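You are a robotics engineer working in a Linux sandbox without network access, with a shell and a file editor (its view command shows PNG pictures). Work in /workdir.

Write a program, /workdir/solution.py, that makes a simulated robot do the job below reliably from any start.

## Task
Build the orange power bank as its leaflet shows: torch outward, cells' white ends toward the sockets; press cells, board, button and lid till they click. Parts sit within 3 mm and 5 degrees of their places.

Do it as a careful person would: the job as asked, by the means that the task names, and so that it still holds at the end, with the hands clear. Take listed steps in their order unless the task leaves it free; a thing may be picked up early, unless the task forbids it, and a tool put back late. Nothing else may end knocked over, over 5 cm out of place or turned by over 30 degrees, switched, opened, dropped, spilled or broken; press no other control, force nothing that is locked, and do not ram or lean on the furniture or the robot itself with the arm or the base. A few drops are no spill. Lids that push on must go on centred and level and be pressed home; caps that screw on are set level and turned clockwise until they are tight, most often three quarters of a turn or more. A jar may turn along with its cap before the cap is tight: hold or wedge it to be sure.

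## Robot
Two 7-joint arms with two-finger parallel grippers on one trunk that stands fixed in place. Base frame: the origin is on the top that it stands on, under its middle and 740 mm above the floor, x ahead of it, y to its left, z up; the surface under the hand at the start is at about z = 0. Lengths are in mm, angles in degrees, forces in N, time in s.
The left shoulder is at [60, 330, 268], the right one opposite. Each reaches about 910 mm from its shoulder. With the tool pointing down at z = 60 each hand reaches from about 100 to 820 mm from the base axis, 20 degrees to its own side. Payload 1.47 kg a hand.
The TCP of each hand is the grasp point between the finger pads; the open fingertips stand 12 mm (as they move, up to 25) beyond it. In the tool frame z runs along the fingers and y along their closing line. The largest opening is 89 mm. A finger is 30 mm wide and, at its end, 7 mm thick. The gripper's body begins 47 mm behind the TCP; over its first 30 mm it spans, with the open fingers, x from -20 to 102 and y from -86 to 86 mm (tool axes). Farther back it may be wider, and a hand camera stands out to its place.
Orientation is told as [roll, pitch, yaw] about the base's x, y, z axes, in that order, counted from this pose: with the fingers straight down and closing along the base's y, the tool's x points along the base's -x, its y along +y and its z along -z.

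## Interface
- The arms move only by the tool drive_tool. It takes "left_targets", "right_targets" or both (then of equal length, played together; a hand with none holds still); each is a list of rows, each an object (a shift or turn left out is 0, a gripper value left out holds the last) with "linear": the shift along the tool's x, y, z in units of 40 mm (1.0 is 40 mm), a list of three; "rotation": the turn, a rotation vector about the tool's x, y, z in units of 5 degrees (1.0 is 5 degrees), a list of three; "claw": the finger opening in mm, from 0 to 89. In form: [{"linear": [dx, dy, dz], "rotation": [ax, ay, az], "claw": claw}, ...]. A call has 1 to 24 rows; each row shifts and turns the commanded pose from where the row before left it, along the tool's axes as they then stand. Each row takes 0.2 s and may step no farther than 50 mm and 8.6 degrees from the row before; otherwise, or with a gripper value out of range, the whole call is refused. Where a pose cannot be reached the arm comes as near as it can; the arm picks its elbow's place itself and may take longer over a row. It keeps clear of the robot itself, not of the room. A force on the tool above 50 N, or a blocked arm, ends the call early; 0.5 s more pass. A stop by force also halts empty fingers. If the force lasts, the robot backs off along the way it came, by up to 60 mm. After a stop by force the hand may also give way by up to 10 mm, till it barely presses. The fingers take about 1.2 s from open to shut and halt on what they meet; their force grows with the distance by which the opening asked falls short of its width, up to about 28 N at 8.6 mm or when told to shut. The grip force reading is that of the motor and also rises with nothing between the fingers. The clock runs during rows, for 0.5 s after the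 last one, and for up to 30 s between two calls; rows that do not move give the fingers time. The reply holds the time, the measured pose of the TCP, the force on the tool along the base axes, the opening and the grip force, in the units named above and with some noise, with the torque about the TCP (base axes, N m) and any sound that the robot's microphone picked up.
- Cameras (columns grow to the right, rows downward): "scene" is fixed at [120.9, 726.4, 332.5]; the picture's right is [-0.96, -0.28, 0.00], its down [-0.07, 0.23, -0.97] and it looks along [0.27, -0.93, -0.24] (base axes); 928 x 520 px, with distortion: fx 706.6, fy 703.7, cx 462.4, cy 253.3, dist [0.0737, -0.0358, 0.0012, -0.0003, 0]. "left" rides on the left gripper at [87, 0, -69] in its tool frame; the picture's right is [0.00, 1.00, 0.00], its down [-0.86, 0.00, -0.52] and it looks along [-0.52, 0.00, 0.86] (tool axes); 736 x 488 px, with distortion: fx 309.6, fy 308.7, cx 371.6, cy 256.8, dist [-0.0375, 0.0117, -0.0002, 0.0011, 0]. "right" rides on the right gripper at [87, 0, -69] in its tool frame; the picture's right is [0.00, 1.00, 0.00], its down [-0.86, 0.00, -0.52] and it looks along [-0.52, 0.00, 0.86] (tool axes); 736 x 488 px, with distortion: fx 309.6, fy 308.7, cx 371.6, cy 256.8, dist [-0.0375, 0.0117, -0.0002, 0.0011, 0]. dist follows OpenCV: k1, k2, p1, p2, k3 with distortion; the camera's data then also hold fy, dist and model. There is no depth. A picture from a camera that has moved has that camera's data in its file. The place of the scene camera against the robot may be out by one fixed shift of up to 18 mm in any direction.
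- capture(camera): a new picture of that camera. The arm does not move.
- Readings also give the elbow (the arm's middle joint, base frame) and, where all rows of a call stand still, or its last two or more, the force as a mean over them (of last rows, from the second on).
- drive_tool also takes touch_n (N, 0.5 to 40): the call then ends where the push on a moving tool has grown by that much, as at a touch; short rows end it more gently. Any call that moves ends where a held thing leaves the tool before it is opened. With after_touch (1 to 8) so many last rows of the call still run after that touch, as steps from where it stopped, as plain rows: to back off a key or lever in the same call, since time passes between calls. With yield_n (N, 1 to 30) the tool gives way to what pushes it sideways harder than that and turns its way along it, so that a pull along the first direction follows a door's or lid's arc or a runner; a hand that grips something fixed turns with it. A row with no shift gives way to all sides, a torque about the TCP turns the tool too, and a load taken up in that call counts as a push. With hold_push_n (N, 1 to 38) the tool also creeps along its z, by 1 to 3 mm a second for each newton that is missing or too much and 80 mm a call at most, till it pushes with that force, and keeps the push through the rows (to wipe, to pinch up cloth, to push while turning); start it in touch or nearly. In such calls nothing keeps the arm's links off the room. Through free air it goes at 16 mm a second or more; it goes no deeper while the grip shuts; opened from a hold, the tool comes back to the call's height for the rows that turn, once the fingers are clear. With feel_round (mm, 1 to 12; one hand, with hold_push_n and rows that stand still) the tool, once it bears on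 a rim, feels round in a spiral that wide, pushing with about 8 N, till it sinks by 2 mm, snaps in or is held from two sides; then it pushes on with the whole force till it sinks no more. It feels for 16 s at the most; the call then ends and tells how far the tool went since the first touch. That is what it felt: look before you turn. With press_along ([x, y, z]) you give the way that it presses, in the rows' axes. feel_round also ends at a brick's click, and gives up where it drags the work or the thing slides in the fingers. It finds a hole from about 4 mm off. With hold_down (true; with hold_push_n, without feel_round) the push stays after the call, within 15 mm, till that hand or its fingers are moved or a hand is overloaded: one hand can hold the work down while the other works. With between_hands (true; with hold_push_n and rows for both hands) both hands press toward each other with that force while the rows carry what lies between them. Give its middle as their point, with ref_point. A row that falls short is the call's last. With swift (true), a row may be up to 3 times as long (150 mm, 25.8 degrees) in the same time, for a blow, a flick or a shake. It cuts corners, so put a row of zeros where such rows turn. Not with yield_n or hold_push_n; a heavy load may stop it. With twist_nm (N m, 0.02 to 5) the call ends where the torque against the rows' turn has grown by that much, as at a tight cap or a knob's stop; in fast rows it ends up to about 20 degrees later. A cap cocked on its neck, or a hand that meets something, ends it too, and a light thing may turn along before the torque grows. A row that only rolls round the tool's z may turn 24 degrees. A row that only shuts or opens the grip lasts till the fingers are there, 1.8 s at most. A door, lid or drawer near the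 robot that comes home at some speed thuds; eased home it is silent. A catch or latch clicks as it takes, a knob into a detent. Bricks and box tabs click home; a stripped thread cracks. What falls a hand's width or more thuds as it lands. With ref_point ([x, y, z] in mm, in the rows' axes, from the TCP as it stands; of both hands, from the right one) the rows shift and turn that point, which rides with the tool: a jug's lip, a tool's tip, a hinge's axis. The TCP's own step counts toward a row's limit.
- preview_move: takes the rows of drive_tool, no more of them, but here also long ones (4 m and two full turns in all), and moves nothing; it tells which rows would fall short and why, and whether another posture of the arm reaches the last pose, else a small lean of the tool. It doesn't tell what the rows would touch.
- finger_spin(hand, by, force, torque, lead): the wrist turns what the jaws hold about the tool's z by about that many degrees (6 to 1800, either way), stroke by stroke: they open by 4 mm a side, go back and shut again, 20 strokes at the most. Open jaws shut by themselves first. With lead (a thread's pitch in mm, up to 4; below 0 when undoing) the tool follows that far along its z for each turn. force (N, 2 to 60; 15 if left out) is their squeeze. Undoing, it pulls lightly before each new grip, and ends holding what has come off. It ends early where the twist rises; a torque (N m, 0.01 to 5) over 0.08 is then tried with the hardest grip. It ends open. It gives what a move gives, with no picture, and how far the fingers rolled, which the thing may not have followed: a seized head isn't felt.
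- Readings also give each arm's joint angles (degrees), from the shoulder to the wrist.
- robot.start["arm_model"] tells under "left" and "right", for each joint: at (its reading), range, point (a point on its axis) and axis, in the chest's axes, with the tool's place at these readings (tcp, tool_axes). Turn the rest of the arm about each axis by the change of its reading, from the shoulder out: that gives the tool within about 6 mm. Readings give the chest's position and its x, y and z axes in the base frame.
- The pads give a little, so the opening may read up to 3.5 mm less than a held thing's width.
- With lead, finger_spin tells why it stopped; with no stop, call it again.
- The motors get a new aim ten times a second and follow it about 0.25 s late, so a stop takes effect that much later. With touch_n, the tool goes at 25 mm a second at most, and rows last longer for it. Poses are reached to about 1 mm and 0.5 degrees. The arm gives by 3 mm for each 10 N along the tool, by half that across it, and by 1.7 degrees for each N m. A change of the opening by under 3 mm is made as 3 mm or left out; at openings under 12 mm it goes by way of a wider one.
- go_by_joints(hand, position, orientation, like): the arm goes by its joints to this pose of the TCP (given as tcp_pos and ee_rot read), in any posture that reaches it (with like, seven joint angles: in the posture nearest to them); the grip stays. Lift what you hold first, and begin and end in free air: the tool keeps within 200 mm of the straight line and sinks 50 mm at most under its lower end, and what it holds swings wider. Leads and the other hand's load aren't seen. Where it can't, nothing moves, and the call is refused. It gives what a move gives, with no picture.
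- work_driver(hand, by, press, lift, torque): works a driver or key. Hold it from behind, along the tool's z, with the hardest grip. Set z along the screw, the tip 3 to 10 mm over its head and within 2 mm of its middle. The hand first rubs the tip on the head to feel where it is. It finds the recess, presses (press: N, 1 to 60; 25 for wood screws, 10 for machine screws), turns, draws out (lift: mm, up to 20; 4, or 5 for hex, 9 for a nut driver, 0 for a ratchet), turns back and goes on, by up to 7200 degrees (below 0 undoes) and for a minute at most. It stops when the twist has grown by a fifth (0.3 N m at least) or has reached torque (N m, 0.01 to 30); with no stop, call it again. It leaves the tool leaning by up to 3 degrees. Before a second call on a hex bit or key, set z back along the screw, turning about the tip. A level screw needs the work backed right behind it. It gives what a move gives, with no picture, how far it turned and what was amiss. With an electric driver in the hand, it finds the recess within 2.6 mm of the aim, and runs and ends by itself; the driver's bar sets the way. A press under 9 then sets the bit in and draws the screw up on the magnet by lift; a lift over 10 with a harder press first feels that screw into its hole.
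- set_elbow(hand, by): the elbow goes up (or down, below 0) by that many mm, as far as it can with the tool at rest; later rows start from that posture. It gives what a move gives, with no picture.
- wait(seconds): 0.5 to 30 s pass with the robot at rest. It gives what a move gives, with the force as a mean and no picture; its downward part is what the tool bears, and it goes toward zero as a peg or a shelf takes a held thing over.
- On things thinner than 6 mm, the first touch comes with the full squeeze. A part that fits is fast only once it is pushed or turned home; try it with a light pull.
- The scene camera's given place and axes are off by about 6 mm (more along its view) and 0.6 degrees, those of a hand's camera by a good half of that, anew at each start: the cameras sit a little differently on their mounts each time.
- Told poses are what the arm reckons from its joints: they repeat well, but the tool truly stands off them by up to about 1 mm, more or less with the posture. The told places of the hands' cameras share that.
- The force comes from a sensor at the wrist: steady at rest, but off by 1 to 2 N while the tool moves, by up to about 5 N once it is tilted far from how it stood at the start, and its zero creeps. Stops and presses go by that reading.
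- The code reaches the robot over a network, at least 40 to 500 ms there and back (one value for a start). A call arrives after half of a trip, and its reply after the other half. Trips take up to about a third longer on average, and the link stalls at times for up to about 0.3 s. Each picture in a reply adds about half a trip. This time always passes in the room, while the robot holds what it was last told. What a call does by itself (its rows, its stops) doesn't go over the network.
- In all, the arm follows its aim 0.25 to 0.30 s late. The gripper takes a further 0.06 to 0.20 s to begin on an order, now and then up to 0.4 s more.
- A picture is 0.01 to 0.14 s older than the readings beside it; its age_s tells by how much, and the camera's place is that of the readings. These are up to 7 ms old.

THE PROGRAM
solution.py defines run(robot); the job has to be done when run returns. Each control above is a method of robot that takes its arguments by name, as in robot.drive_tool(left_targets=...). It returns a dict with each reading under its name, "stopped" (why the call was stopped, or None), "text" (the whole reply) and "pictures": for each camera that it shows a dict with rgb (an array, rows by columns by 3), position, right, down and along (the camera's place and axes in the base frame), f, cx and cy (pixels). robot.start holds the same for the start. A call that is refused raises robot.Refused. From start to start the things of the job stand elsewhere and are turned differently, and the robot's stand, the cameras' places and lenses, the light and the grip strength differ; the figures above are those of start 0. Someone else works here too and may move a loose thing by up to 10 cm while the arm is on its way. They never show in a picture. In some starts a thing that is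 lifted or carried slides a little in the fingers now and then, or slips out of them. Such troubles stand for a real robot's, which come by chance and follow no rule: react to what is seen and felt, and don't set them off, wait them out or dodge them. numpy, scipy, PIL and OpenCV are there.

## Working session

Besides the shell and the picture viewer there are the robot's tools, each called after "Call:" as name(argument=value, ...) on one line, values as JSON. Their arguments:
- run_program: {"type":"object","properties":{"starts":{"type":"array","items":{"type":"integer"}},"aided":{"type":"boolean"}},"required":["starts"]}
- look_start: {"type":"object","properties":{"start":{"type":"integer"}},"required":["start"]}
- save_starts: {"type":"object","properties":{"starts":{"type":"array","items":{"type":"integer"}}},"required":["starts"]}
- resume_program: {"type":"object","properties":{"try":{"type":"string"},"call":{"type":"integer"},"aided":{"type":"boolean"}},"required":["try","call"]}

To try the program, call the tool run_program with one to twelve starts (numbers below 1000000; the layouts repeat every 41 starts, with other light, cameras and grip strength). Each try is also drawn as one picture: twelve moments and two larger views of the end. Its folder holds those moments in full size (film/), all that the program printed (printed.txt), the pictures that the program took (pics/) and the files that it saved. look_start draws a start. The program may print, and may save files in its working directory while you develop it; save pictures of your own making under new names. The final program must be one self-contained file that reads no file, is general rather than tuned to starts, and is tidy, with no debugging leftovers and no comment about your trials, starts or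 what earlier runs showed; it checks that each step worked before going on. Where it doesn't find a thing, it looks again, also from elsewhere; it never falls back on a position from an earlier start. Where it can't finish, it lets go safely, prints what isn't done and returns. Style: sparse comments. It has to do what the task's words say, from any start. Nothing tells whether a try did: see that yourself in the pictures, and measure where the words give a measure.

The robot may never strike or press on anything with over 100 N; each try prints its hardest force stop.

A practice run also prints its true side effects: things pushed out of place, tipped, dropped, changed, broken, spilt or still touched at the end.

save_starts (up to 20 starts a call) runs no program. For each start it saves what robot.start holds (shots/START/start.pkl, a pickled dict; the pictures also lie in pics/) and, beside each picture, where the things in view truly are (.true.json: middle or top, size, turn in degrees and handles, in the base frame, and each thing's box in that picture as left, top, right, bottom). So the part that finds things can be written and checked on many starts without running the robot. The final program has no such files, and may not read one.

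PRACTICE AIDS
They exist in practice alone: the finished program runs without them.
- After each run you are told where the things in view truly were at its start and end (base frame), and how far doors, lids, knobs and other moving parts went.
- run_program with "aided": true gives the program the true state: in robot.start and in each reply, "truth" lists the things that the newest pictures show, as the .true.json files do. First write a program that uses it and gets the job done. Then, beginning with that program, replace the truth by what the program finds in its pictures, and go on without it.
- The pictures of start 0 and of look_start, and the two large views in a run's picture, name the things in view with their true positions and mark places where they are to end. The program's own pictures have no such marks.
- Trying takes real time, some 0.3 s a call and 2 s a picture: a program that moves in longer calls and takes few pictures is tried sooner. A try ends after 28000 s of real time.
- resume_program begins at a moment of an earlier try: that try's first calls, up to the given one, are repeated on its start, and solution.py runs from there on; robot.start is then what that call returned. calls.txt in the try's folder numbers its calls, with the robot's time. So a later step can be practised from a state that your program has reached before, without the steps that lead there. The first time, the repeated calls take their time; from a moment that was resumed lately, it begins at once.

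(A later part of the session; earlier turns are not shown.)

```bash
cd /workdir && sed -n 280,518p src/f_job.py
```

```text
    def seats(self, kind, seat):
        return [(self.shell.pose @ seat @ twin, price) for twin, price in twins_of(kind)[:1 if kind == "button" else None]]

    def plan(self, things, places, direct=True):
        best = Plan(np.inf, *[None] * 5)
        for grasp in sorted(grasps_of(things[0].kind), key=lambda g: g.price) if places else ():
            for hand, thing in itertools.product(HANDS, things):
                apart = self.shell.shape.distance(apply(inv(self.shell.pose) @ thing.pose, thing.shape.corners)).min()
                price = grasp.price + 15 * (hand != self.hand) + np.clip(apart, 0, 30)
                if price < best.cost and (grasp.direct or not direct):
                    pick = self.reach_part(hand, thing, grasp)
                    if price + pick.cost < best.cost:
                        put = self.reach_place(hand, places, thing, grasp.pose, grasp.width, pick.posture)
                        if price + pick.cost + put.cost < best.cost:
                            best = Plan(price + pick.cost + put.cost, hand, thing, grasp, pick, put)
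        return best

    def is_free(self, thing, pose, gap):
        outline = apply(pose, thing.shape.points[::3])
        return (outline[:, 0].max() < self.room.front and outline[:, 1].min() > self.room.mat_right
                and all(t.shape.distance(apply(inv(t.pose), outline)).min() > gap for t in self.around(thing)))

    def free_spots(self, thing):
        """Places on the table, nearest to the shell first, where a part would lie well apart from all else."""
        grid = level_grid(0, (200, self.room.front - 90), self.room.mat_right + np.array([100, 540]), 25).reshape(-1, 3)
        for x, y, _ in grid[np.argsort(norm(grid - self.shell.pose[:3, 3]))]:
            poses = [flat(x, y, RESTING.get(thing.kind, 0), yaw_of(self.shell.pose) + a) for a in (0, 180, 90, 270)]
            poses = [T for T in poses if self.is_free(thing, T, 24)]
            if poses:
                yield poses

    def is_handy(self, pose, limit=100):
        """Whether every seat can be reached with an upright hand if the shell stands like this."""
        for kind, seat in sorted(self.todo, key=lambda step: -abs(step[1][0, 3])):
            tools = [(hand, pose @ seat @ twin @ grasp.pose, grasp.width + 5) for hand in HANDS for grasp in grasps_of(kind)
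                     for twin, price in twins_of(kind)[:2 if kind == "pad" else 1] if grasp.direct and grasp.price == 0]
            if not any(self.posture(hand, tool, opening, None)[0] < limit for hand, tool, opening in tools):
                return False
        return True

    def is_easy(self, thing):
        return any(self.reach_part(hand, thing, grasp).cost < 90 for grasp in grasps_of(thing.kind) if grasp.direct for hand in HANDS)

    def order_lanes(self):
        """Leaves that lane of a bay for last over which the hand can lean more easily."""
        def effort(step):
            pose = self.shell.pose @ step[1] @ frame(rot=turn_about(0, -LEAN * np.sign(step[1][1, 3])))
            return min(self.posture(hand, pose @ grasp.pose, 23, None)[0] for hand in HANDS for grasp in grasps_of("cell") if grasp.direct)

        self.todo[:2] = sorted(self.todo[:2], key=effort, reverse=True)

    # ------------------------------------------------------------ handling

    def go(self, hand, posture):
        if np.abs(self.joints(other(hand)) - PARKED[other(hand)]).max() > 6:
            self.travel(other(hand), PARKED[other(hand)])
        self.hand = hand
        self.travel(hand, posture)
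        if hand not in self.mount:
            self.calibrate(hand)

    def make_ready(self, hand, opening):
        if hand not in self.mount:
            self.view_from(330, self.room.mat_right + 280, 300, [hand])
        self.claw(hand, opening)

    def hover(self, hand, posture, tool):
        try:
            self.go(hand, posture)
            if not self.open_line(hand, tool):
                raise Barred("the %s hand cannot come down there" % hand)
        except Barred:
            self.barred.append((hand, tool))
            raise

    def take(self, plan):
        hand, thing, grasp = plan.hand, plan.thing, plan.grasp
        thing.pose = plan.pick.pose
        self.make_ready(hand, plan.pick.opening)
        self.hover(hand, plan.pick.posture, thing.pose @ grasp.pose)
        self.claw(hand, plan.pick.opening)
        seen = False
        try:
            self.sight(hand, thing)
            seen = True
            offset = self.grip(hand, thing, grasp, plan.pick.opening)
        except Missing:
            self.lost[thing.part] = thing.pose
            self.misread.append((thing, 0.06 if seen else 0.2))
            self.fumbles += seen
            raise
        self.fumbles = 0
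        self.loose = [t for t in self.loose if t is not thing]
        self.load = Load(hand, thing, grasp, offset, self.width(hand))
        self.line(hand, raised(self.aim[hand], 18), 4)
        self.line(hand, raised(self.aim[hand], HOVER - 18))

    def grip(self, hand, thing, grasp, opening):
        """Shuts the hovering hand on a part and returns the part's pose in the tool's frame."""
        goal = thing.pose @ grasp.pose
        if thing.stray and finger_room(goal, opening, self.around(thing)) < -0.25 * grasp.probe:
            raise Barred("the fingers have no room beside the %s" % thing.part)
        self.line(hand, raised(goal, 22))
        if not self.line_up(hand, raised(goal, 0.4 * grasp.probe), (3, 0.8 if thing.kind in SLOTS else 2), 5):
            self.barred.append((hand, goal))
            self.line(hand, raised(goal, HOVER))
            raise Missing("the fingers met something on their way to the %s" % thing.part)
        growth = (tip_of(opening) - tip_of(grasp.width)) * goal[2, 2]
        if grasp.probe and self.line(hand, raised(goal, -grasp.probe - growth), 0.8, rest=1, touch_n=3):
            self.note("table", thing.kind, goal, self.pose(hand), self.force(hand))
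            self.line(hand, raised(self.aim[hand], growth - 0.2), rest=1)
        offset = inv(self.pose(hand)) @ thing.pose
        offset[1, 3], offset[:3, :3] = inv(grasp.pose)[1, 3], grasp.pose[:3, :3].T
        for _ in range(3):
            if not self.drive(hand, [{"claw": max(grasp.width - SQUEEZE.get(thing.kind, 9), 0)}, {}, {}]):
                break
        self.note("shut", thing.kind, goal, self.pose(hand), (self.width(hand), self.state[hand + "_grasp_force"], self.force(hand)))
        if abs(self.width(hand) - grasp.width + (2 if thing.kind == "pad" else 0.7)) > min(2, 0.5 * grasp.width):
            self.barred.append((hand, goal))
            self.claw(hand, opening)
            self.line(hand, raised(goal, HOVER))
            raise Missing("the fingers did not close on the %s" % thing.part)
        return offset

    def release(self, opening):
        hand, self.load = self.load.hand, None
        for _ in range(2):
            if not self.drive(hand, [{"claw": float(opening)}, {}, {}]):
                break
        self.line(hand, raised(self.aim[hand], 14), 4)
        self.line(hand, raised(self.aim[hand], HOVER - 14))

    def line_up(self, hand, goal, leeway, touch=4):
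        """Comes down to a pose, and again if the joints' friction leaves the tool beside it. Tells whether it came freely."""
        aim = goal
        for tries_left in range(3, -1, -1):
            if self.line(hand, aim, 3, rest=1, touch_n=touch):
                return False
            if (np.abs(self.stray(hand, goal)) < leeway).all() or not tries_left:
                return True
            aim = frame(0.7 * (goal - self.pose(hand))[:3, 3] * [1, 1, 0]) @ aim
            self.line(hand, raised(aim, 4), 4)

    def lower(self, goal, entry, stop):
        """Lowers the load till it touches, or to a height over the goal; a plate feels for its slot. Returns the height."""
        hand = self.load.hand
        if self.line_up(hand, raised(goal, entry), 0.45):
            self.line(hand, raised(self.aim[hand], stop - entry), 1.2, touch_n=4)
        if self.load.thing.kind in SLOTS and self.pose(hand)[2, 3] > goal[2, 3] + 3.5:
            self.note("feel", self.load.thing.kind, goal, self.pose(hand), 0)
            self.drive(hand, [{}, {}], hold_push_n=6, feel_round=3, press_along=(-UP @ goal[:3, :3]).tolist())
            self.aim[hand] = self.pose(hand)
        self.note("down", self.load.thing.kind, goal, self.pose(hand), stop)
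        return self.pose(hand)[2, 3] - goal[2, 3]

    def hook_on(self, goal, end):
        """Lowers the lid with one end low, draws that end up to its plate and levels it, so that the other end clears too."""
        def tool(inward, height, pitch):
            return goal @ offset @ frame((end * (93 - inward), 0, height), turn_about(1, end * pitch)) @ flat(-93 * end, 0) @ inv(offset)

        hand, offset = self.load.hand, self.load.offset
        self.line(hand, tool(-2, 22, 3.5), 8)
        if self.line_up(hand, tool(-2, 15, 3.5), (0.8, 0.4)):
            goal = self.aim[hand] @ inv(tool(-2, 15, 3.5)) @ goal
            if not (self.line(hand, tool(-2, 4.5, 3.5), 1.2, touch_n=4) or self.line(hand, tool(1.2, 4.5, 3.5), 1)):
                self.shell.pose = self.shell.pose @ flat(-1.6 * end, 0)
                if not self.line(hand, tool(2.5, 4.5, 0), 1, touch_n=6):
                    self.line(hand, tool(1.4, -1.5, 0), 1.2, touch_n=4)
        self.note("down", "lid", goal, self.pose(hand), end)
        return self.pose(hand)[2, 3] - goal[2, 3]

    def set_down(self, put):
        load = self.load
        goal = put.pose @ inv(load.offset)
        self.hover(load.hand, put.posture, raised(goal, put.lift))
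        self.line(load.hand, raised(goal, 22))
        self.lower(goal, 14, put.lift or -4)
        if load.thing.kind == "shell":
            self.shell.pose = put.pose
        else:
            self.loose.append(load.thing.put_at(put.pose))
        self.release(max(load.grasp.width + 8, 14))

    def put_back(self):
        """Sets the load down where it came from, or else on a free spot."""
        load = self.load
        self.rise(load.hand)
        for poses in itertools.islice(itertools.chain([[load.thing.pose]] * (not load.thing.stray), self.free_spots(load.thing)), 20):
            places = [(pose, 0) for pose in poses]
            put = self.reach_place(load.hand, places, load.thing, inv(load.offset), load.grasp.width, self.joints(load.hand))
            if put.posture is not None:
                with contextlib.suppress(Barred):
                    return self.set_down(put)
        raise Trouble("the %s cannot be set down" % load.thing.kind)

    def relay(self, things, stand=False):
        """Brings one of these parts to a spot where it is easier to take, standing it up if asked. Tells whether it could."""
        first = things[0]
        for poses in itertools.islice(self.free_spots(first), 0, 60, 3):
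            poses = [pose @ first.standing() for pose in poses] if stand else poses
            plan = self.plan(things, [(pose, 0) for pose in poses if self.is_easy(first.put_at(pose))], direct=stand)
            self.note("plan", "relay" + " up" * stand, plan)
            if plan.hand:
                self.take(plan)
                self.set_down(plan.put)
                return True
        return False

    def shift_shell(self):
        """Moves the shell, as little as will do, to where all its seats can be reached."""
        moves = itertools.product(range(-140, 141, 20), range(-140, 141, 20), range(-90, 91, 15))
        moves = sorted(moves, key=lambda move: np.hypot(*move[:2]) + 1.5 * abs(move[2]))[1:]
        for gap, (dx, dy, turn) in itertools.product((28, 13), moves):
            pose = frame((dx, dy, 0)) @ self.shell.pose @ flat(0, 0, 0, turn)
            if self.is_free(self.shell, pose, gap) and self.is_handy(pose, 45):
                plan = self.plan([self.shell], [(pose, 0)])
                self.note("plan", "shell %d %d %d" % (dx, dy, turn), plan)
                if plan.hand:
                    self.take(plan)
                    self.set_down(plan.put)
                    return True
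        return False

    def shove(self, thing):
        """Pushes a part toward free room with the shut fingers, so that a standing plate falls over. Tells whether it could."""
        things, corners, standing = self.around(thing), apply(thing.pose, thing.shape.corners), thing.kind in SLOTS
        x, y, z = (corners.min(0) + corners.max(0)) / 2
        for far, turn in itertools.product((22, 38, 55), (0, 180, 90, 270, 45, 135, 225, 315)[:2 if standing else None]):
            way = flat(x, y, 2 * z - 7 if standing else max(z - 1.5, 0.5), yaw_of(thing.pose) + turn)
            start, push = way @ flat(apply(inv(way), corners)[:, 0].min() - 12, 0, 0, 90), way[:3, 0] * far
            if not self.is_free(thing, frame(push) @ thing.pose, 10):
                continue
            tool = self.point_at(start, [grasp for grasp in POINTING if all(
                finger_room(frame(part * push + UP) @ start @ grasp.pose, 0, things) > 1 for part in (0, 0.5, 1))])
            if tool is not None:
                hand = self.hand
                self.line(hand, raised(tool, 25))
                if self.line(hand, tool, 2, rest=1, touch_n=3):
                    self.line(hand, raised(self.aim[hand], 1))
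```

```bash
cd /workdir && cat src/b_arms.py; cat src/e_find.py
```

```text
# ---------------------------------------------------------------- moving

def other(hand):
    return HANDS[hand == "left"]


class Arms:
    """Moves one hand at a time and keeps the newest readings."""

    def __init__(self, robot):
        self.robot, self.room = robot, None
        self.state = robot.start
        self.rng = np.random.default_rng(0)
        self.aim = {hand: self.pose(hand) for hand in HANDS}
        self.load = None
        self.clicks = 0

    def pose(self, hand):
        rot = Rotation.from_euler("xyz", self.state[hand + "_ee_rot"], degrees=True).as_matrix()
        return frame(self.state[hand + "_tcp_pos"], rot @ TOOL_DOWN)

    def joints(self, hand):
        return np.array(self.state[hand + "_joint angles"], float)

    def width(self, hand):
        return self.state[hand + "_width"]

    def force(self, hand):
        return np.array(self.state[hand + "_ft_force"], float)

    def bulk(self, hand):
        return finger_balls(self.width(hand)) + (self.load.balls() if self.load and self.load.hand == hand else [])

    def read(self, reply):
        self.state = reply
        self.clicks += sum(line.count("snap") + line.count("click") for line in reply["text"].splitlines() if "heard" in line)
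        if self.load and self.load.gone(self.width(self.load.hand), reply[self.load.hand + "_grasp_force"]):
            load, self.load = self.load, None
            self.aim[load.hand] = self.pose(load.hand)
            raise Slipped(load.thing.part, self.aim[load.hand] @ load.offset)

    def drive(self, hand, rows, **options):
        """Plays rows; returns why they were stopped, if they were."""
        for i in range(0, len(rows), 24):
            self.read(self.robot.drive_tool(**{hand + "_targets": rows[i:i + 24]}, **options))
            if self.state["stopped"]:
                self.aim[hand] = self.pose(hand)
                break
            for row in rows[i:i + 24]:
                self.aim[hand] = self.aim[hand] @ twist(np.r_[40 * np.array(row.get("linear", (0, 0, 0))),
                                                              5 * np.array(row.get("rotation", (0, 0, 0)))])
        return self.state["stopped"]

    def rows(self, start, goal, stride):
        shift = goal[:3, 3] - start[:3, 3]
        turn = untwist(inv(start) @ goal)[3:]
        count = max(1, int(np.ceil(max(norm(shift) / stride, norm(turn) / 6))))
        axes = [start[:3, :3] @ twist(np.r_[0, 0, 0, turn * i / count])[:3, :3] for i in range(count)]
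        return [{"linear": (shift @ R / count / 40).tolist(), "rotation": (turn / count / 5).tolist()} for R in axes]

    def line(self, hand, goal, stride=15.0, rest=0, **options):
        start = self.aim[hand]
        stopped = self.drive(hand, self.rows(start, goal, stride) + [{}] * rest, **options)
        if stopped and "row's line" in self.state["text"]:
            way = unit(goal[:3, 3] - start[:3, 3])
            self.aim[hand] = frame(way * (way @ (self.pose(hand) - start)[:3, 3])) @ start
        return stopped

    def open_line(self, hand, *goals):
        """Whether the arm can go straight to these poses in turn, clear of the room and of the robot."""
        Q, rows = self.joints(hand), []
        for start, goal in zip((self.aim[hand],) + goals, goals):
            step = untwist(inv(start) @ goal)
            for part in (0.34, 0.67, 1.0):
                Q, ok = follow(hand, Q, start @ twist(part * step))
                if not ok[0] or self.room.clearance(hand, Q, self.joints(other(hand)), self.bulk(hand))[0] < 2:
                    return False
            rows += self.rows(start, goal, 15.0)
        return "short" not in self.robot.preview_move(**{hand + "_targets": rows[:24]})["text"]

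    def stray(self, hand, goal):
        """How far the tool stands beside a goal, along the tool's x and y."""
        return (((self.pose(hand) - goal)[:3, 3] * [1, 1, 0]) @ goal[:3, :3])[:2]

    def rise(self, hand):
        """Lifts a low hand straight up into free air."""
        lack = 45 - lowest(hand, self.joints(hand), self.bulk(hand))[0]
        if lack > 12:
            self.line(hand, raised(self.aim[hand], lack), 6)

    def claw(self, hand, opening):
        if abs(self.width(hand) - opening) > 1.5:
            self.drive(hand, [{"claw": float(opening)}, {}, {}])

    def off(self, hand, q):
        """How far the forearm and the hand stand from where these joint angles would put them."""
        centres, _, links = body(hand, [self.joints(hand), q])
        return norm(centres[0] - centres[1])[links > 2].max()

    def travel(self, hand, goal):
        """Goes to a set of joint angles through free air."""
        barred = []
        for _ in range(6):
            if self.off(hand, goal) < 4:
                return
            way = find_way(self.room, hand, self.joints(hand), goal, self.joints(other(hand)), self.bulk(hand), self.rng, barred)
            if way is None:
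                break
            for a, b in zip(way, way[1:]):
                if not all(self.by_joints(hand, q) for q in in_stretches(hand, a, b)):
                    barred.append((a, b))
                    break
            else:
                return
        raise Barred("no clear way for the %s arm" % hand)

    def glide(self, hand, goal):
        """Goes to a nearby pose by the joints, since rows may swing the elbow. Tells whether it could."""
        Q, ok = follow(hand, self.joints(hand), goal)
        way = np.linspace(self.joints(hand), Q[0], 7)
        heights = lowest(hand, way, self.bulk(hand))
        return (ok[0] and Q[0, 3] > 20 and heights.min() > heights[0] - 6
                and self.room.clearance(hand, way[1:], self.joints(other(hand)), self.bulk(hand)).min() > 2
                and self.by_joints(hand, Q[0], 0))

    def by_joints(self, hand, q, splits=3):
        T = tool_at(hand, q)
        angles = Rotation.from_matrix(T[:3, :3] @ TOOL_DOWN).as_euler("xyz", degrees=True)
        try:
            self.read(self.robot.go_by_joints(hand=hand, position=T[:3, 3].tolist(), orientation=angles.tolist(), like=q.tolist()))
        except self.robot.Refused:
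            return splits > 0 and all(self.by_joints(hand, p, splits - 1) for p in ((self.joints(hand) + q) / 2, q))
        self.aim[hand] = self.pose(hand) if self.state["stopped"] else T
        return not self.state["stopped"] and (np.abs(self.joints(hand) - q).max() < 15 or self.off(hand, q) < 15)




# ---------------------------------------------------------------- finding

def level_grid(z, x, y, step):
    return np.stack(np.meshgrid(np.arange(*x, step), np.arange(*y, step), [z], indexing="ij"), -1)[:, :, 0]


def beneath(thing, points, margin):
    """Whether points lie straight over or under a thing, grown by the margin."""
    points = apply(inv(thing.pose), np.asarray(points) * [1, 1, 0] - 20 * UP)
    return thing.shape.hides(1e5 * thing.pose[2, :3], points, margin)


def contrast(a, b, paint):
    return ramp(norm(a - b) / (np.minimum(a, b).mean(-1) + 40), *((0.05, 0.14) if paint == "foam" else (0.12, 0.3)))


def on_plane(shot, z, x, y, step):
    """Points of a level grid and the colours seen there."""
    points = level_grid(z, x, y, step)
    seen = shot.shows(points.reshape(-1, 3)).reshape(points.shape[:2])
    return points, shot.colours(shot.pixels(points)) * seen[..., None]


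def evenly_lit(shot):
    """A copy of the picture, scaled by how bright the mat shows in it."""
    shot, colours = copy.copy(shot), shot.rgb[::4, ::4]
    mat = colours[likeness(colours, "mat") > 0.8]
    if len(mat) > 300:
        shot.rgb = shot.rgb * np.float32(90 / np.median(mat.mean(1)))
    return shot


def mat_corner(shots):
    """The far right corner of the work mat."""
    mat = 0
    for shot in shots:
        points, colours = on_plane(shot, 0, (100, 640), (-1000, 100), 3)
        mat = np.maximum(mat, likeness(colours, "mat"))
    labels, _ = ndimage.label(ndimage.binary_opening(mat > 0.5, iterations=2))
    found = points[(labels > 0) & (np.bincount(labels.ravel())[labels] > 600)]
    if not len(found):
        raise Missing("the work mat is not to be seen")
    return np.percentile(found[:, 0], 99.5), np.percentile(found[:, 1], 0.3)


PATCHES = {
    "shell": [("orange", (-84, 84, 12), (-17, 17, 3), 7)],
    "lid": [("orange", (-84, 40, 8), (-17, 17, 3), 15), ("black", (60.5, 65.5, 2), (-2.5, 2.5, 2), 15)],
    "torch plate": [("chalk", (0, 0, 1), (-16, 16, 4), z) for z in (14, 18)],
    "contact plate": [("blue", (0, 0, 1), (-16, 16, 4), z) for z in (14, 18)],
    "socket plate": [("soot", (0, 0, 1), (-16, 16, 4), z) for z in (14, 18)],
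    "cell": [("green", (-27, 16, 6), (-4, 4, 2), 3), ("white", (25, 29, 2), (-4, 4, 2), 3)],
    "board": [("red", (-13, -3, 2), (-16, -7, 2), 1.5), ("red", (-3, -3, 1), (-16, 16, 4), 1.5), ("grey", (4, 11, 2), (-9, 9, 2), 8)],
    "button": [("yellow", (-3, 3, 2), (-3, 3, 2), z) for z in (4, 11)],
    "pad": [("foam", (-26, 26, 4), (-14, 14, 3), 3)],
    "lying torch plate": [("chalk", (-7, 7, 3), (s * 9, s * 17, 2), 2.5) for s in SIDES] + [("yellow", (1.5, 4.5, 2), (-1.5, 1.5, 2), 2.5)],
    "prone torch plate": [("chalk", (-7, 7, 3), (-17, 17, 7), 2.5)],
    "lying contact plate": [("blue", (-8, -5, 2), (-17, 17, 5), 2.5), ("blue", (-1, 7, 3), (-3, 3, 2), 2.5)],
    "lying socket plate": [("soot", (x, x, 1), (-17, 17, 5), 2.5) for x in (-8, -5, 7.5)],
    "prone board": [("red", (-11, 13, 5), (-16, 16, 5), 8.2)],
    "lying button": [("yellow", (-4, 4, 3), (-3, 3, 2), 8)],
    "cell rest": [("white", (-22, 22, 3), (-65, 65, 5), 4)],
    "pad rest": [("grey", (-28, 28, 4), (-45, 45, 6), 8)],
}


class Pattern:
    """What a thing, with others on it, shows from above: painted spots, and spots astride its outline."""

    def __init__(self, things):
        self.spots, self.paints = np.zeros((0, 3)), np.zeros(0, str)
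        for thing in things:
            bare = ~beneath(thing, self.spots, 1.0)
            rows = [(paint, (x, y, z)) for paint, xs, ys, z in PATCHES[thing.kind] for x in np.linspace(*xs) for y in np.linspace(*ys)]
            self.spots = np.vstack([self.spots[bare], apply(thing.pose, [p for _, p in rows])])
            self.paints = np.r_[self.paints[bare], [paint for paint, _ in rows]]
        counts = np.array([np.sum(self.paints == paint) for paint in self.paints])
        self.weights = counts ** -0.6 / np.sum(counts ** -0.6)
        self.paint = PATCHES[things[0].kind][0][0]
        corners = apply(things[0].pose, things[0].shape.corners)
        low, high = corners.min(0), corners.max(0)
        self.half, middle = (high - low)[:2] / 2, (high + low)[:2] / 2
        ways = [(u, s) for s in SIDES for u in (-0.7, -0.25, 0.25, 0.7)]
        ways = np.array(ways + [way[::-1] for way in ways])
        outward = np.where(np.abs(ways) == 1, ways, 0)
        edge = middle + ways * self.half
        self.top = np.median(self.spots[self.paints == self.paint, 2])
        self.hub_paint = self.paints[np.argmin(norm(self.spots[:, :2] - middle))]
        self.hub_top = np.median(self.spots[self.paints == self.hub_paint, 2])
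        self.rim = np.vstack([np.c_[edge + outward * out, np.full(len(edge), z)]
                              for out, z in ((-np.minimum(3, self.half), self.top), (4, high[2]), (4, low[2]))])

    def painted(self, colours):
        """How well each spot's colour goes with its paint."""
        out = np.zeros(colours.shape[:-1])
        for paint in set(self.paints):
            out[..., self.paints == paint] = likeness(colours[..., self.paints == paint, :], paint)
        return out

    def match(self, shots, pose):
        points = apply(pose, self.spots)
        weights = np.array([self.weights * shot.shows(points) for shot in shots])
        painted = self.painted(np.array([shot.colours(shot.pixels(points)[None])[0] for shot in shots]))
        return (weights * painted).sum() / (weights.sum() + 0.03)


def lens_glow(shots, pose):
    """How yellow the torch plate's outer face shows where its lens belongs."""
    spots = apply(pose, [(-1.6, y, z) for y in (-2, 2) for z in (12, 15)])
    colours = [shot.colours(shot.pixels(spots)[None])[0].mean(0) for shot in shots if apply(inv(pose), shot.camera[:3, 3])[0] < -20]
    return max([((r + g) / 2 - b) / (r + g + b + 30) for r, g, b in colours], default=0.05)


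class Chart:
    """Pictures from well above the table, searched for the things of the job."""

    def __init__(self, shots, room):
        self.shots, self.room = [evenly_lit(shot) for shot in shots], room
        self.x, self.y = (30, room.front + 25), (room.mat_right - 70, room.mat_right + 700)
        self.open, self.grounds = [], []
        for shot in self.shots:
            self.open.append(ndimage.binary_erosion(on_plane(shot, 10, self.x, self.y, 5)[1].any(2), iterations=2, border_value=1))
            small = cv2.resize(np.minimum(shot.rgb, 255).astype(np.uint8), None, fx=0.25, fy=0.25, interpolation=cv2.INTER_AREA)
            self.grounds.append(cv2.resize(cv2.medianBlur(small, 41), tuple(shot.size.tolist())).astype(np.float32))

    def views(self, points):
        """For each picture: the points' colours, the ground's colours there, and how much they count."""
        i, j = (np.clip(np.rint((points[..., k] - span[0]) / 5), 0, self.open[0].shape[k] - 1).astype(int) for k, span in enumerate((self.x, self.y)))
        for shot, clear, ground in zip(self.shots, self.open, self.grounds):
            uv = shot.pixels(points).astype(np.float32)
            yield shot.colours(uv), sample(ground, uv), clear[i, j] * (350 / norm(points - shot.camera[:3, 3])) ** 4

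    def shade(self, pose):
        points = apply(pose, level_grid(0, (-18, 19), (-3, 4), 3))
        sums = np.sum([((colours.mean(-1) * weight).sum(), weight.sum()) for colours, _, weight in self.views(points)], 0)
        return sums[0] / (sums[1] + 1e-3)

    def gap(self):
        """The middle of the largest patch of the table that no picture shows well, if there is one."""
        points = level_grid(10, (70, self.room.front), self.room.mat_right + np.array([-20, 640]), 10)
        blank = sum(weight for _, _, weight in self.views(points)) < 0.25
        for thing in FIXTURES:
            blank &= norm(points[..., :2] - thing.pose[:2, 3]) > 110
        depth = ndimage.distance_transform_edt(blank)
        return points[np.unravel_index(np.argmax(depth), depth.shape)][:2] if depth.max() > 2 else None

    def seeds(self, pattern, step):
        points = level_grid(pattern.hub_top, self.x, self.y, step)
        votes, total = 0, 1e-3
        for colours, ground, weight in self.views(points):
            votes = votes + weight * likeness(colours, pattern.hub_paint) * contrast(colours, ground, pattern.hub_paint)
            total = total + weight
        near = ndimage.binary_dilation(votes / total > 0.45, iterations=1 + int(0.5 * pattern.half.min() / step))
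        return points[near]

    def scores(self, pattern, places):
        """How well a pattern goes with the pictures at each (x, y, yaw)."""
        n = len(pattern.spots)
        points = np.vstack([pattern.spots, pattern.rim]) @ np.swapaxes(turn_about(2, places[:, 2]), 1, 2) + (places * [1, 1, 0])[:, None]
        sums = np.zeros((4, len(places)))
        for colours, _, weight in self.views(points.astype(np.float32)):
            painted = pattern.painted(colours[:, :n])
            inner, *outer = np.split(colours[:, n:], 3, 1)
            edged = np.maximum(*(contrast(inner, o, pattern.paint) for o in outer)) * np.maximum(likeness(inner, pattern.paint), 0.5)
            w, v = weight[:, :n] * pattern.weights, np.min(np.split(weight[:, n:], 3, 1), 0) / edged.shape[1]
            sums += [(w * painted).sum(1), w.sum(1), (v * edged).sum(1), v.sum(1)]
        return sums[0] / (sums[1] + 0.03) * sums[2] / (sums[3] + 0.03)

    def candidates(self, pattern, count, others, supports=None, near=None):
        """The best few poses for a pattern, apart from each other and from other things, with their scores."""
        def remoteness(places):
            return 0 if near is None else np.minimum(norm(places[:, :2] - near), 250) / 1200

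        step = np.clip(pattern.half.min() / 3.5, 2, 6)
        turn = min(45, np.degrees(2 * step / pattern.half.max()))
        seeds = self.seeds(pattern, step)
        for thing in others:
            seeds = seeds[~beneath(thing, seeds, 0.5 * pattern.half.min() + 2)]
        if supports:
            seeds = seeds[np.any([beneath(thing, seeds, pattern.half.max()) for thing in supports], 0)]
        places = np.array([(x, y, yaw) for x, y, _ in seeds for yaw in np.arange(0, 360, turn)]).reshape(-1, 3)
        scores = np.concatenate([self.scores(pattern, places[i:i + 4000]) for i in range(0, len(places), 4000)] + [[]]) - remoteness(places)
        nearby = np.array(list(itertools.product((0, -1, 1, -2, 2), repeat=3))) * [step, step, turn] / 4
        found = []
        while len(found) < count and len(scores) and scores.max() > 0.2:
            tries = places[np.argmax(scores)] + nearby
            finer = self.scores(pattern, tries) - remoteness(tries)
            x, y, yaw = tries[np.argmax(finer)]
            found.append((finer.max(), flat(x, y, 0, yaw)))
            inside = np.abs(apply(inv(found[-1][1]), places * [1, 1, 0])[:, :2])
            scores[(inside < pattern.half + max(0.7 * pattern.half.min(), 6)).all(1)] = 0
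        return found

    def measure(self, kind, guess, cover=(), doubt=3):
        sigma = (doubt, doubt, 0.25 if kind == "cell" else 0.1, 0.02, 0.02, {"button": 0.02, "cell": 4}.get(kind, doubt))
        blinds = [Thing(thing.kind, guess @ thing.pose) for thing in cover]
        return fit([(shot.among(blinds), SHAPES[kind]) for shot in self.shots], guess, sigma)

    def find(self, kind, stance, others, count=1, cover=(), least=0.42):
        """Up to so many things of a kind that stand in this way; cover gives parts that stand on or by it."""
        pattern = Pattern([Thing(kind, stance)] + [Thing(thing.kind, stance @ thing.pose) for thing in cover])
        found = []
        for score, place in self.candidates(pattern, count + 1, others) if count else ():
            guesses = [place @ stance @ turn for turn in [np.eye(4)] + MISTAKES.get(kind, [])]
            pose, share = max((self.measure(kind, guess, cover) for guess in guesses), key=lambda f: f[1])
            self.note("find", kind, score, share, pose)
            if score > least and share > max(least, 0.42):
                found.append((score + share, Thing(kind, pose)))
        return [thing for _, thing in sorted(found, key=lambda f: -f[0])[:count]]

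    def confirm(self, kind, guess):
        """The thing, if it is about there."""
        pose, share = self.measure(kind, guess)
        score = self.scores(Pattern([Thing(kind, flat(0, 0, pose[2, 3]))]), np.array([[*pose[:2, 3], yaw_of(pose)]]))[0]
        self.note("confirm", kind, score, share, pose)
        return [Thing(kind, pose)] if score > 0.3 and share > 0.35 else []

    def follow(self, thing):
        """The pose of a rest that may have been pushed a little."""
        fits = [self.measure(thing.kind, thing.pose)]
        if fits[0][1] < 0.6:
            fits += [self.measure(thing.kind, thing.pose @ flat(x, y), doubt=6) for x, y in itertools.product((0, -14, 14, -28, 28), repeat=2)]
        pose, share = max(fits, key=lambda f: f[1])
        self.note("confirm", thing.kind, fits[0][1], share, pose)
        return pose if share > 0.6 else thing.pose

    def settle(self, thing, others):
        """Fits a guessed thing to the pictures and tells how well it suits them."""
        views = [(shot, thing.shape) for shot in self.shots]
        for shift in (3, 1.5):
            thing.pose, share = fit(views, thing.pose, thing.play(shift, shift if thing.stray else 0.3, 1.3 * shift))
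        pattern = Pattern([Thing(thing.kind, np.eye(4))])
        free = np.all([t.shape.distance(apply(inv(t.pose) @ thing.pose, pattern.spots)) > -0.5 for t in others], 0)
        return share * pattern.match(self.shots, thing.pose) * free.mean()

    def hunt(self, part, last, things, wrong, slots=()):
        """A part that may lie anyhow, also on other things, or be at one of these slots; wrong are (thing, doubt) for earlier finds."""
        def rated(thing, bonus=0.0):
            merit = self.settle(thing, things)
            doubt = sum(weight for t, weight in wrong if t.kind == thing.kind and norm((thing.pose - t.pose)[:2, 3]) < 8)
            doubt += 0.2 * (thing.pose[0, 3] > self.room.front) + norm((thing.pose - last)[:2, 3]) / 2500
            self.note("hunt", thing.kind, bonus, merit, thing.pose)
            return [(merit + bonus - doubt, merit, thing)] * int(merit > 0.25)

        guesses, alike = [], FIXTURES + [thing for thing in things if thing.part == part]
        for kind in [part] + [kind for kind in FALLEN if FALLEN[kind].part == part and kind in PATCHES]:
            stances = [(z, flat(0, 0, z + RESTING.get(kind, 0))) for z in ((0, 4, 12) if kind in SLOTS else (0, 6, 12, 20))]
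            for z, stance in stances + [(0, ON_END)] * (kind in SLOTS):
                found = self.candidates(Pattern([Thing(kind, stance)]), 3, alike if z else FIXTURES + things, things if z > 4 else None, last[:2, 3])
                guesses += [(score, Thing(kind, place @ stance, kind not in SLOTS or z > 4)) for score, place in found]
        found = [f for pose in slots for y in (-4, 4) for f in rated(Thing(part, pose @ flat(0, y), part not in SLOTS), 0.12)]
        found += [f for _, thing in sorted(guesses, key=lambda guess: -guess[0])[:12] for f in rated(thing)]
        for _, merit, thing in sorted(found, key=lambda f: -f[0])[:1]:
            if merit < 0.7 and thing.kind not in SLOTS:
                found += [f for pose in leanings(thing) for f in rated(Thing(thing.kind, pose, True), -0.04)]
        return [Thing(thing.kind, thing.pose, True) for _, _, thing in sorted(found, key=lambda f: -f[0])[:1]]


def leanings(thing):
    """Poses in which a thing leans steeply, with its top about where it is now."""
    top = np.array([0, 0, thing.shape.corners[:, 2].max()])
    for axis, side in itertools.product((0,) if thing.kind == "lid" else (1,) if thing.part in ("cell", "button") else (0, 1), SIDES):
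        pose = flat(*apply(thing.pose, top), yaw_of(thing.pose)) @ frame(rot=turn_about(axis, 28 * side)) @ frame(-top)
        yield raised(pose, max(0, -apply(pose, thing.shape.corners)[:, 2].min()))


def find_as_laid_out(chart, fitted, wanted, rests):
    """The shell and the loose parts among those wanted. Brings the rests, kept by their kind, up to date."""
    shells = chart.find("shell", flat(0, 0), FIXTURES, cover=fitted, least=0.6 - 0.025 * len(fitted))
    loose = chart.find("lid", flat(0, 0), FIXTURES + shells, wanted["lid"], least=0.5)

    def taken(*kinds):
        return FIXTURES + shells + loose + [rests[kind] for kind in kinds if kind in rests]

    rests.update((thing.kind, thing) for thing in chart.find("cell rest", flat(0, 0), taken(), least=0.7))
    loose += chart.find("cell", flat(0, 0, CELL_RADIUS + 1), taken(), wanted["cell"])
    plates = [kind for kind in RACK if wanted[kind]]
    for kind in [kind for kind in ("contact plate", "socket plate") if kind in plates][:1]:
        beside = [Thing(k, inv(RACK[kind]) @ RACK[k]) for k in plates if k != kind]
        for plate in chart.find(kind, flat(0, 0, 4), taken(), cover=beside):
            turned = not beside and "plate rest" in rests and rests["plate rest"].pose[:2, 0] @ plate.pose[:2, 0] < 0
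            rests["plate rest"] = Thing("plate rest", plate.pose @ flat(0, 0, 0, 180 * turned) @ inv(RACK[kind]))
    for kind in plates if "plate rest" in rests else ():
        loose += chart.confirm(kind, rests["plate rest"].pose @ RACK[kind])
    for board in chart.find("board", flat(0, 0, 13), taken("plate rest"), wanted["board"]):
        rests["board rest"] = Thing("board rest", board.pose @ flat(-0.8, 0, -13))
        loose.append(board)
    loose += chart.find("button", flat(0, 0), taken("plate rest"), wanted["button"])
    for rest in chart.find("pad rest", flat(0, 0), taken("plate rest", "cell rest", "board rest"), min(wanted["pad"], 1), least=0.35):
        rests["pad rest"] = rest
        for pad in (rest.pose @ flat(0, 31 * s, 13) for s in SIDES):
            if chart.shade(raised(pad, 3)) < 0.89 * chart.shade(raised(rest.pose, 3)):
                loose.append(Thing("pad", chart.measure("pad", pad)[0]))
    return shells, loose
```

```bash
cd /workdir && cat dev/show.sh dev/sum.sh dev/dev.py dev/embed.py dev/off.py dev/lib.py; ls; ls runs 2>/dev/null | tail -30
```

```text
show () 
{ 
    awk -v a=$2 -v b=$3 '{n=($1==">>"||$1=="ODD")?substr($2,2)+0:substr($1,2)+0; if (n>=a&&n<=b&&$1!="ODD"&&$2!="capture"&&$2!="preview_move") print}' runs/$1/log.txt | sed -E 's/ +/ /g; s/ M=\[[^]]*\]//; s/ q=\[[^]]*\]//; s/ like=\[[^]]*\]//' | cut -c1-${W:-230}
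}
# sum.sh run : unusual notes of every start
for d in $(ls -d /workdir/runs/$1_* | sort -t t -k3 -n); do echo "== ${d##*/} $(tail -1 $d/printed.txt | cut -c1-80) ref:$(grep -c ^REF $d/log.txt) downs:$(grep -c ' down ' $d/log.txt) touches:$(grep -c '[0-9] touch ' $d/log.txt)"; grep -E '^ODD|^>> #[0-9]+ (DROP|SLIDE|slid|again|stock [0-9]+ (0|1 \{.[a-z])|plan (relay|shell))' $d/log.txt | sed -E 's/^>> //; s/ +/ /g' | cut -c1-150 | head -${H:-12}; done
import pickle, time, traceback
np.set_printoptions(precision=2,suppress=True,linewidth=200)
SKIP=('head pan','left_','right_','clock','chest','left joints','right joints','hardest','stops so','taken')
class Spy:
    def __init__(s,r): s.r=r; s.start=r.start; s.Refused=r.Refused; s.n=0; s.out=open('log.txt','w'); s.truth=r.start.get('truth',[])
    def __getattr__(s,n):
        f=getattr(s.r,n)
        def g(**k):
            try: o=f(**k)
            except s.Refused as e:
                s.out.write(f'REFUSED {n} {k} {e}\n'); raise
            s.n+=1
            if n=='capture': s.truth=o.get('truth',[])
            h=k.get('hand') or ('left' if 'left_targets' in k else 'right' if 'right_targets' in k else None)
            extra=[l for l in o['text'].split('\n') if not l.startswith(SKIP)]
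            line=f"#{s.n} {n} {h} {({a:b for a,b in k.items() if 'targets' not in a and a not in ('hand','position','orientation','like')})}"
            if h and 'clock' in o and n!='preview_move': line+=f" t={o['clock']} p={o[h+'_tcp_pos']} r={o[h+'_ee_rot']} F={o[h+'_ft_force']} M={o[h+'_moment']} w={o[h+'_width']} g={o[h+'_grasp_force']} q={o[h+'_joint angles']}"
            if 'like' in k: line+=f" dq={np.abs(np.array(k['like'])-o[h+'_joint angles']).max():.1f} like={np.round(k['like'],1).tolist()}"
            line+=f' {extra}' if extra else ''
            s.out.write(line+'\n'); s.out.flush()
            odd=[e for e in extra if not any(w in e for w in ('as much as was asked','every row is in reach','heard: snap'))]
            if odd and n!='capture': s.out.write(f'ODD #{s.n} {n} {h} {odd}\n')
            return o
        return g
NAMES={'bank shell':'shell','bank lid':'lid','torch plate':'torch plate','contact plate':'contact plate','socket plate':'socket plate','battery cell':'cell','red power board':'board','push button':'button','grey foam pad':'pad','cell rest':'cell rest','plate rest':'plate rest','board rest':'board rest','pad rest':'pad rest'}
def true_things(truth):
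    out=[]
    for t in truth:
        k=[v for n,v in NAMES.items() if n in t['name']]
        if k: out.append((Thing(k[0],flat(*t['centre'][:2],t['centre'][2]+.25 if k[0]=='cell' else t['foot_top_z'][0],t['yaw'])),t['tilt']))
    return out
class Dev(Builder):
    def __init__(s,robot):
        super().__init__(Spy(robot)); s.meta={}; s.t0=time.time(); Chart.note=lambda c,*a:s.note(*a)
    def say(s,*a):
        s.robot.out.write('>> #%d '%s.robot.n+' '.join(str(x) for x in a)+'\n'); s.robot.out.flush()
    def read(s,reply):
        load=s.load
        try: super().read(reply)
        finally:
            if load:
                tool=s.pose(load.hand); T=[t for t in reply.get('truth',[]) if any(n in t['name'] and v==load.thing.part for n,v in NAMES.items())]
                if T:
                    t=min(T,key=lambda t:norm(np.array(t['centre'])-tool[:3,3])); v=np.r_[apply(inv(tool),t['centre']),0*t['tilt']]
                    if not hasattr(load,'v'): load.v=v
                    if norm(v-load.v)>2.1 and norm((v-load.v)[:3])<40: s.say('SLIDE',load.thing.kind,v-load.v,'w',s.width(load.hand)); load.v=v
    def look(s,hand):
        sh=super().look(hand); sh.n=s.robot.n
        s.meta[s.robot.n]=dict(room=(s.room.front,s.room.mat_right) if s.room else (511,-420),hand=hand,tcp=s.pose(hand)[:3,3],opening=s.width(hand),mount=s.mount.get(hand),truth=s.robot.truth,
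            things=[(t.kind,t.pose) for t in (s.around() if s.shell else [])],load=s.load and (s.load.thing.kind,s.load.offset),fits=[])
        return sh
    def note(s,what,kind,a=None,b=None,c=None):
        if what in('find','confirm','hunt'): s.robot.out.write('   %s %s %.2f %.2f %s\n'%(what,kind,a,b,c[:3,3])); return
        if what=='plan':
            s.say(what,kind,*((a.hand,'cost %.0f price %.0f'%(a.cost,a.grasp.price),a.thing.pose[:2,3],'lift',a.put.lift) if a.hand else ('none',))); return
        if not isinstance(a,np.ndarray): s.say(what,kind,*[np.round(x,2) if isinstance(x,float) else x for x in (a,b,c) if x is not None]); return
        tr=''
        if what in('sight','shell','load','check','pads'):
            s.meta[max(s.meta)]['fits'].append((what,kind or 'shell',a,b))
            T=[t for t in true_things(s.robot.truth) if t[0].kind==(FALLEN[kind].part if kind in FALLEN else kind or 'shell')]
            if T:
                t,tilt=min(T,key=lambda t:norm(t[0].pose[:3,3]-b[:3,3])); tr='| true-fit %s %.0f tilt %s'%((t.pose[:3,3]-b[:3,3]).round(1),wrap(yaw_of(t.pose)-yaw_of(b)),tilt)
        s.say(what,kind,untwist(inv(a)@b),np.round(c,2) if isinstance(c,float) else c,tr)
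    until=None
    def advance(s,trouble):
        if s.until and len(s.fitted)>=s.until: raise Trouble('until')
        if not trouble and s.shell:
            pickle.dump((s.mount,s.hand,[[(t.kind,t.pose) for t in L] for L in (s.loose,s.rests.values(),s.fitted,[s.shell])],(s.room.front,s.room.mat_right)),open('state%d.pkl'%len(s.fitted),'wb'))
            s.say('==== STEP',len(s.fitted),s.todo[0][0],'real %.0fs'%(time.time()-s.t0))
        super().advance(trouble)
    drops=()
    def take(s,plan):
        super().take(plan); i=len(s.fitted)
        if i in s.drops and plan.thing.kind!='shell':
            s.drops=[d for d in s.drops if d!=i]; h=plan.hand; u=s.dice.uniform()
            if u<0.3: s.line(h,raised(s.aim[h],-s.dice.uniform(0,15))); how='pick'
            else:
                q0=s.joints(h); way=find_way(s.room,h,q0,plan.put.posture,s.joints(other(h)),s.bulk(h),s.dice); f=min(1,(u-0.3)/0.6)*(len(way)-1); k=min(int(f),len(way)-2)
                s.travel(h,way[k]+(f-k)*(way[k+1]-way[k])); how='way %.2f'%(f/(len(way)-1))
            load,s.load=s.load,None; s.drive(h,[{'claw':plan.grasp.width+5},{},{},{},{}]); P=s.pose(h)
            T=[t for t in s.state.get('truth',[]) if any(n in t['name'] and v==load.thing.part for n,v in NAMES.items())]
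            t=min(T,key=lambda t:norm(np.array(t['centre'])-P[:3,3]),default=None)
            s.say('DROP',load.thing.kind,how,P[:3,3].round(),t and (t['centre'],t['tilt']))
            raise Slipped(load.thing.part,P@load.offset)
    def restore(s,f):
        s.mount,s.hand,L,c=pickle.loads(bytes.fromhex(EMBED)); s.loose,s.rests,s.fitted,(s.shell,)=[[Thing(*t) for t in l] for l in L]; s.room=Room(c); s.rests={t.kind:t for t in s.rests}
        s.todo=[st for st in STEPS if not any(t.kind==st[0] and norm((t.pose-st[1])[:3,3])<1 for t in s.fitted)]; s.stale=False
    def finish(s):
        pickle.dump(s.meta,open('meta.pkl','wb'))
def attempt(B,state=None,drops=(),seed=0,until=None):
    B.drops=drops; B.dice=np.random.default_rng(seed+int(abs(B.state['left_tcp_pos'][0]*10)))
    try:
        if state: B.restore(state)
        B.until=until
        B.build()
        print('DONE')
    except Trouble as e: print('TROUBLE',e)
    except Exception: print(traceback.format_exc()[-900:])
    finally: B.withdraw(); B.finish()
def from_meta(B):
    m=pickle.loads(bytes.fromhex(EMBED)); h=m['hand']; B.mount[h]=m['mount']; B.hand=h; B.room=Room(m['room'])
    things=[Thing(*t) for t in m['things']]; i=[t.kind for t in things].index('shell'); B.shell=things[i]
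    for w,k,a,b in m['fits']:
        if w=='shell': B.shell.pose=level(b)
    B.fitted=[Thing(*s) for s in STEPS[:len(things)-i-1]]; B.loose=[t for t in things[:i] if 'rest' not in t.kind and t.kind not in('mast','arm base')]; B.rests={t.kind:t for t in things[:i] if 'rest' in t.kind}
    if m['load']:
        k,off=m['load']; B.load=Load(h,Thing(k,B.pose(h)@off),min(grasps_of(k),key=lambda g:norm(untwist(g.pose@off))),off,B.width(h))
    return h
def extra(B): return [l for l in B.state['text'].split('\n') if not l.startswith(SKIP)]
# embed.py run meta N | embed.py run state K  -> prints EMBED line, and the call to resume from
import sys,glob,pickle,re
d='/workdir/runs/'+sys.argv[1]
if sys.argv[2]=='meta': b=pickle.dumps(pickle.load(open(d+'/meta.pkl','rb'))[int(sys.argv[3])]); n=int(sys.argv[3])
else:
    b=open(d+'/state%s.pkl'%sys.argv[3],'rb').read(); n=int(re.search(r'>> #(\d+) ==== STEP %s '%sys.argv[3],open(d+'/log.txt').read())[1])
open('/workdir/solution.py','a').write("EMBED='%s'\n"%b.hex())
calls=open(d+'/calls.txt').read().strip().split('\n'); mine=[l for l in open(d+'/log.txt') if l.startswith('#')]
print(d.split('/')[-1],'calls',len(calls),calls[-1],'mine',len(mine),'->',n+int(calls[-1].split()[0])-len(mine))
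exec(open('/workdir/dev/lib.py').read())
for f in ('b_arms','e_find','f_job'): exec(open(f'/workdir/src/{f}.py').read())
def offline(run,n):
    m=pickle.load(open('/workdir/runs/%s/meta.pkl'%run,'rb')); m=m[max(k for k in m if k<=n)]
    B=Builder.__new__(Builder); things=[Thing(*t) for t in m['things']]; i=[t.kind for t in things].index('shell'); B.shell=things[i]
    B.fitted=[Thing(*s) for s in STEPS[:len(things)-i-1]]; B.loose=[t for t in things[:i] if 'rest' not in t.kind and t.kind not in('mast','arm base')]; B.rests={t.kind:t for t in things[:i] if 'rest' in t.kind}
    B.todo=STEPS[len(B.fitted):]; B.barred=[]; B.hand=m['hand']; B.load=None; B.note=lambda *a:None
    B.state={h+'_joint angles':PARKED[h] for h in HANDS}
    if 'room' in m: B.room=Room(m['room'])
    else: S=shots_of(run); B.room=Room(np.array(mat_corner([shot_from(*S[k]) for k in S if S[k][1]['opening']<5][:3]))-[5,0])
    return B
import pickle,glob,json,sys,time
for f in ('a_kin','c_see','d_parts'): exec(open(f'/workdir/src/{f}.py').read())
np.set_printoptions(precision=2,suppress=True,linewidth=200)
def load(f,mount=None):
    p=pickle.load(open(f,'rb')); s=p['state']
    h=min(HANDS,key=lambda h:norm(np.array(s[h+'_tcp_pos'])-p['position']))
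    sh=Shot(p,s[h+'_tcp_pos'],s[h+'_width'],NOMINAL_MOUNT if mount is None else mount); sh.hand=h; sh.name=f; sh.state=s
    return sh
def ortho(shot,T,x,y,z,res):
    a,b=np.meshgrid(np.arange(x[0],x[1],res)+res/2,np.arange(y[1],y[0],-res)-res/2)
    uv=shot.pixels(apply(T,np.stack([a,b,a*0+z],-1))).astype('f4')
    return np.clip(cv2.remap(shot.rgb,uv,None,cv2.INTER_CUBIC),0,255).astype('u1')
def save(f,im): cv2.imwrite(f,np.ascontiguousarray(im[...,::-1]))
def grid(im,x,y,res,step=10):
    im=np.ascontiguousarray(im)
    for v in np.arange(np.ceil(x[0]/step)*step,x[1],step):
        c=int((v-x[0])/res); cv2.line(im,(c,0),(c,8),(255,255,0)); cv2.putText(im,'%d'%v,(c-8,22),0,.4,(255,255,0))
        for w in np.arange(np.ceil(y[0]/step)*step,y[1],step): cv2.circle(im,(c,int((y[1]-w)/res)),1,(255,255,0),-1)
    for w in np.arange(np.ceil(y[0]/step)*step,y[1],step):
        r=int((y[1]-w)/res); cv2.line(im,(0,r),(8,r),(255,255,0)); cv2.putText(im,'%d'%w,(10,r+4),0,.4,(255,255,0))
    return im
def overlay(shot,items,sc=3,crop=None,gam=1.0):
    pts=[]
    for shape,pose in items:
        i,uv,n,rim=visible_edges(shot,shape,pose); pts.append(uv)
    al=np.vstack(pts)
    if crop is None: crop=np.r_[np.maximum(al.min(0)-15,0),np.minimum(al.max(0)+15,shot.size)].astype(int)
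    x0,y0,x1,y1=crop
    im=cv2.resize((255*(shot.rgb[y0:y1,x0:x1]/255)**gam).astype('u1'),None,fx=sc,fy=sc,interpolation=cv2.INTER_CUBIC)
    for k,uv in enumerate(pts):
        for u in uv: cv2.circle(im,tuple((((u-[x0,y0]+.5)*sc-.5)*16).astype(int).tolist()),14,[(0,255,0),(255,0,255),(255,255,0),(0,255,255)][k%4],-1,cv2.LINE_AA,4)
    return im
def montage(ims,W=1560):
    rows=[];cur=[]
    for im in ims:
        if cur and sum(i.shape[1] for i in cur)+im.shape[1]>W: rows.append(cur);cur=[]
        cur.append(im)
    rows.append(cur); R=[]
    for r in rows:
        h=max(i.shape[0] for i in r); R.append(np.hstack([cv2.copyMakeBorder(i,0,h-i.shape[0],0,2,0) for i in r]))
    w=max(r.shape[1] for r in R)
    return np.vstack([cv2.copyMakeBorder(r,0,2,0,w-r.shape[1],0) for r in R])
def runof(r): return sorted(glob.glob('/workdir/runs/%03d_*'%int(r)))[0]
def shots_of(r):
    d=runof(r); meta=pickle.load(open(d+'/meta.pkl','rb')); files=sorted(glob.glob(d+'/pics/*.png'),key=lambda f:int(f.split('/')[-1].split('_')[0]))[-len(meta):]
    return {n:(f,m) for f,(n,m) in zip(files,sorted(meta.items()))}
def shot_from(f,m):
    p=json.load(open(f[:-4]+'.json')); p['rgb']=cv2.imread(f)[...,::-1]
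    sh=Shot(p,m['tcp'],m['opening'],NOMINAL_MOUNT if m['mount'] is None else m['mount']); sh.blinds=[(finger_shape(round(sh.opening)),sh.tool@FINGER_SEAT,1.0)]; sh.m=m; sh.hand=m['hand']
    return sh
def runof(r): return sorted(glob.glob('/workdir/runs/%03d_*'%int(r)))[0] if str(r).isdigit() else '/workdir/runs/'+r
__pycache__
dev
final.sh
mk.sh
pics
runs
shots
solution.py
src
start0
050_start9
051_start41
052_start41
053_start82
053_start83
053_start84
053_start85
053_start86
053_start87
053_start88
053_start89
053_start90
053_start91
054_start83
054_start84
054_start92
054_start93
054_start94
054_start95
055_start92
056_start100
056_start101
056_start123
056_start124
056_start125
056_start126
056_start96
056_start97
056_start98
056_start99
```

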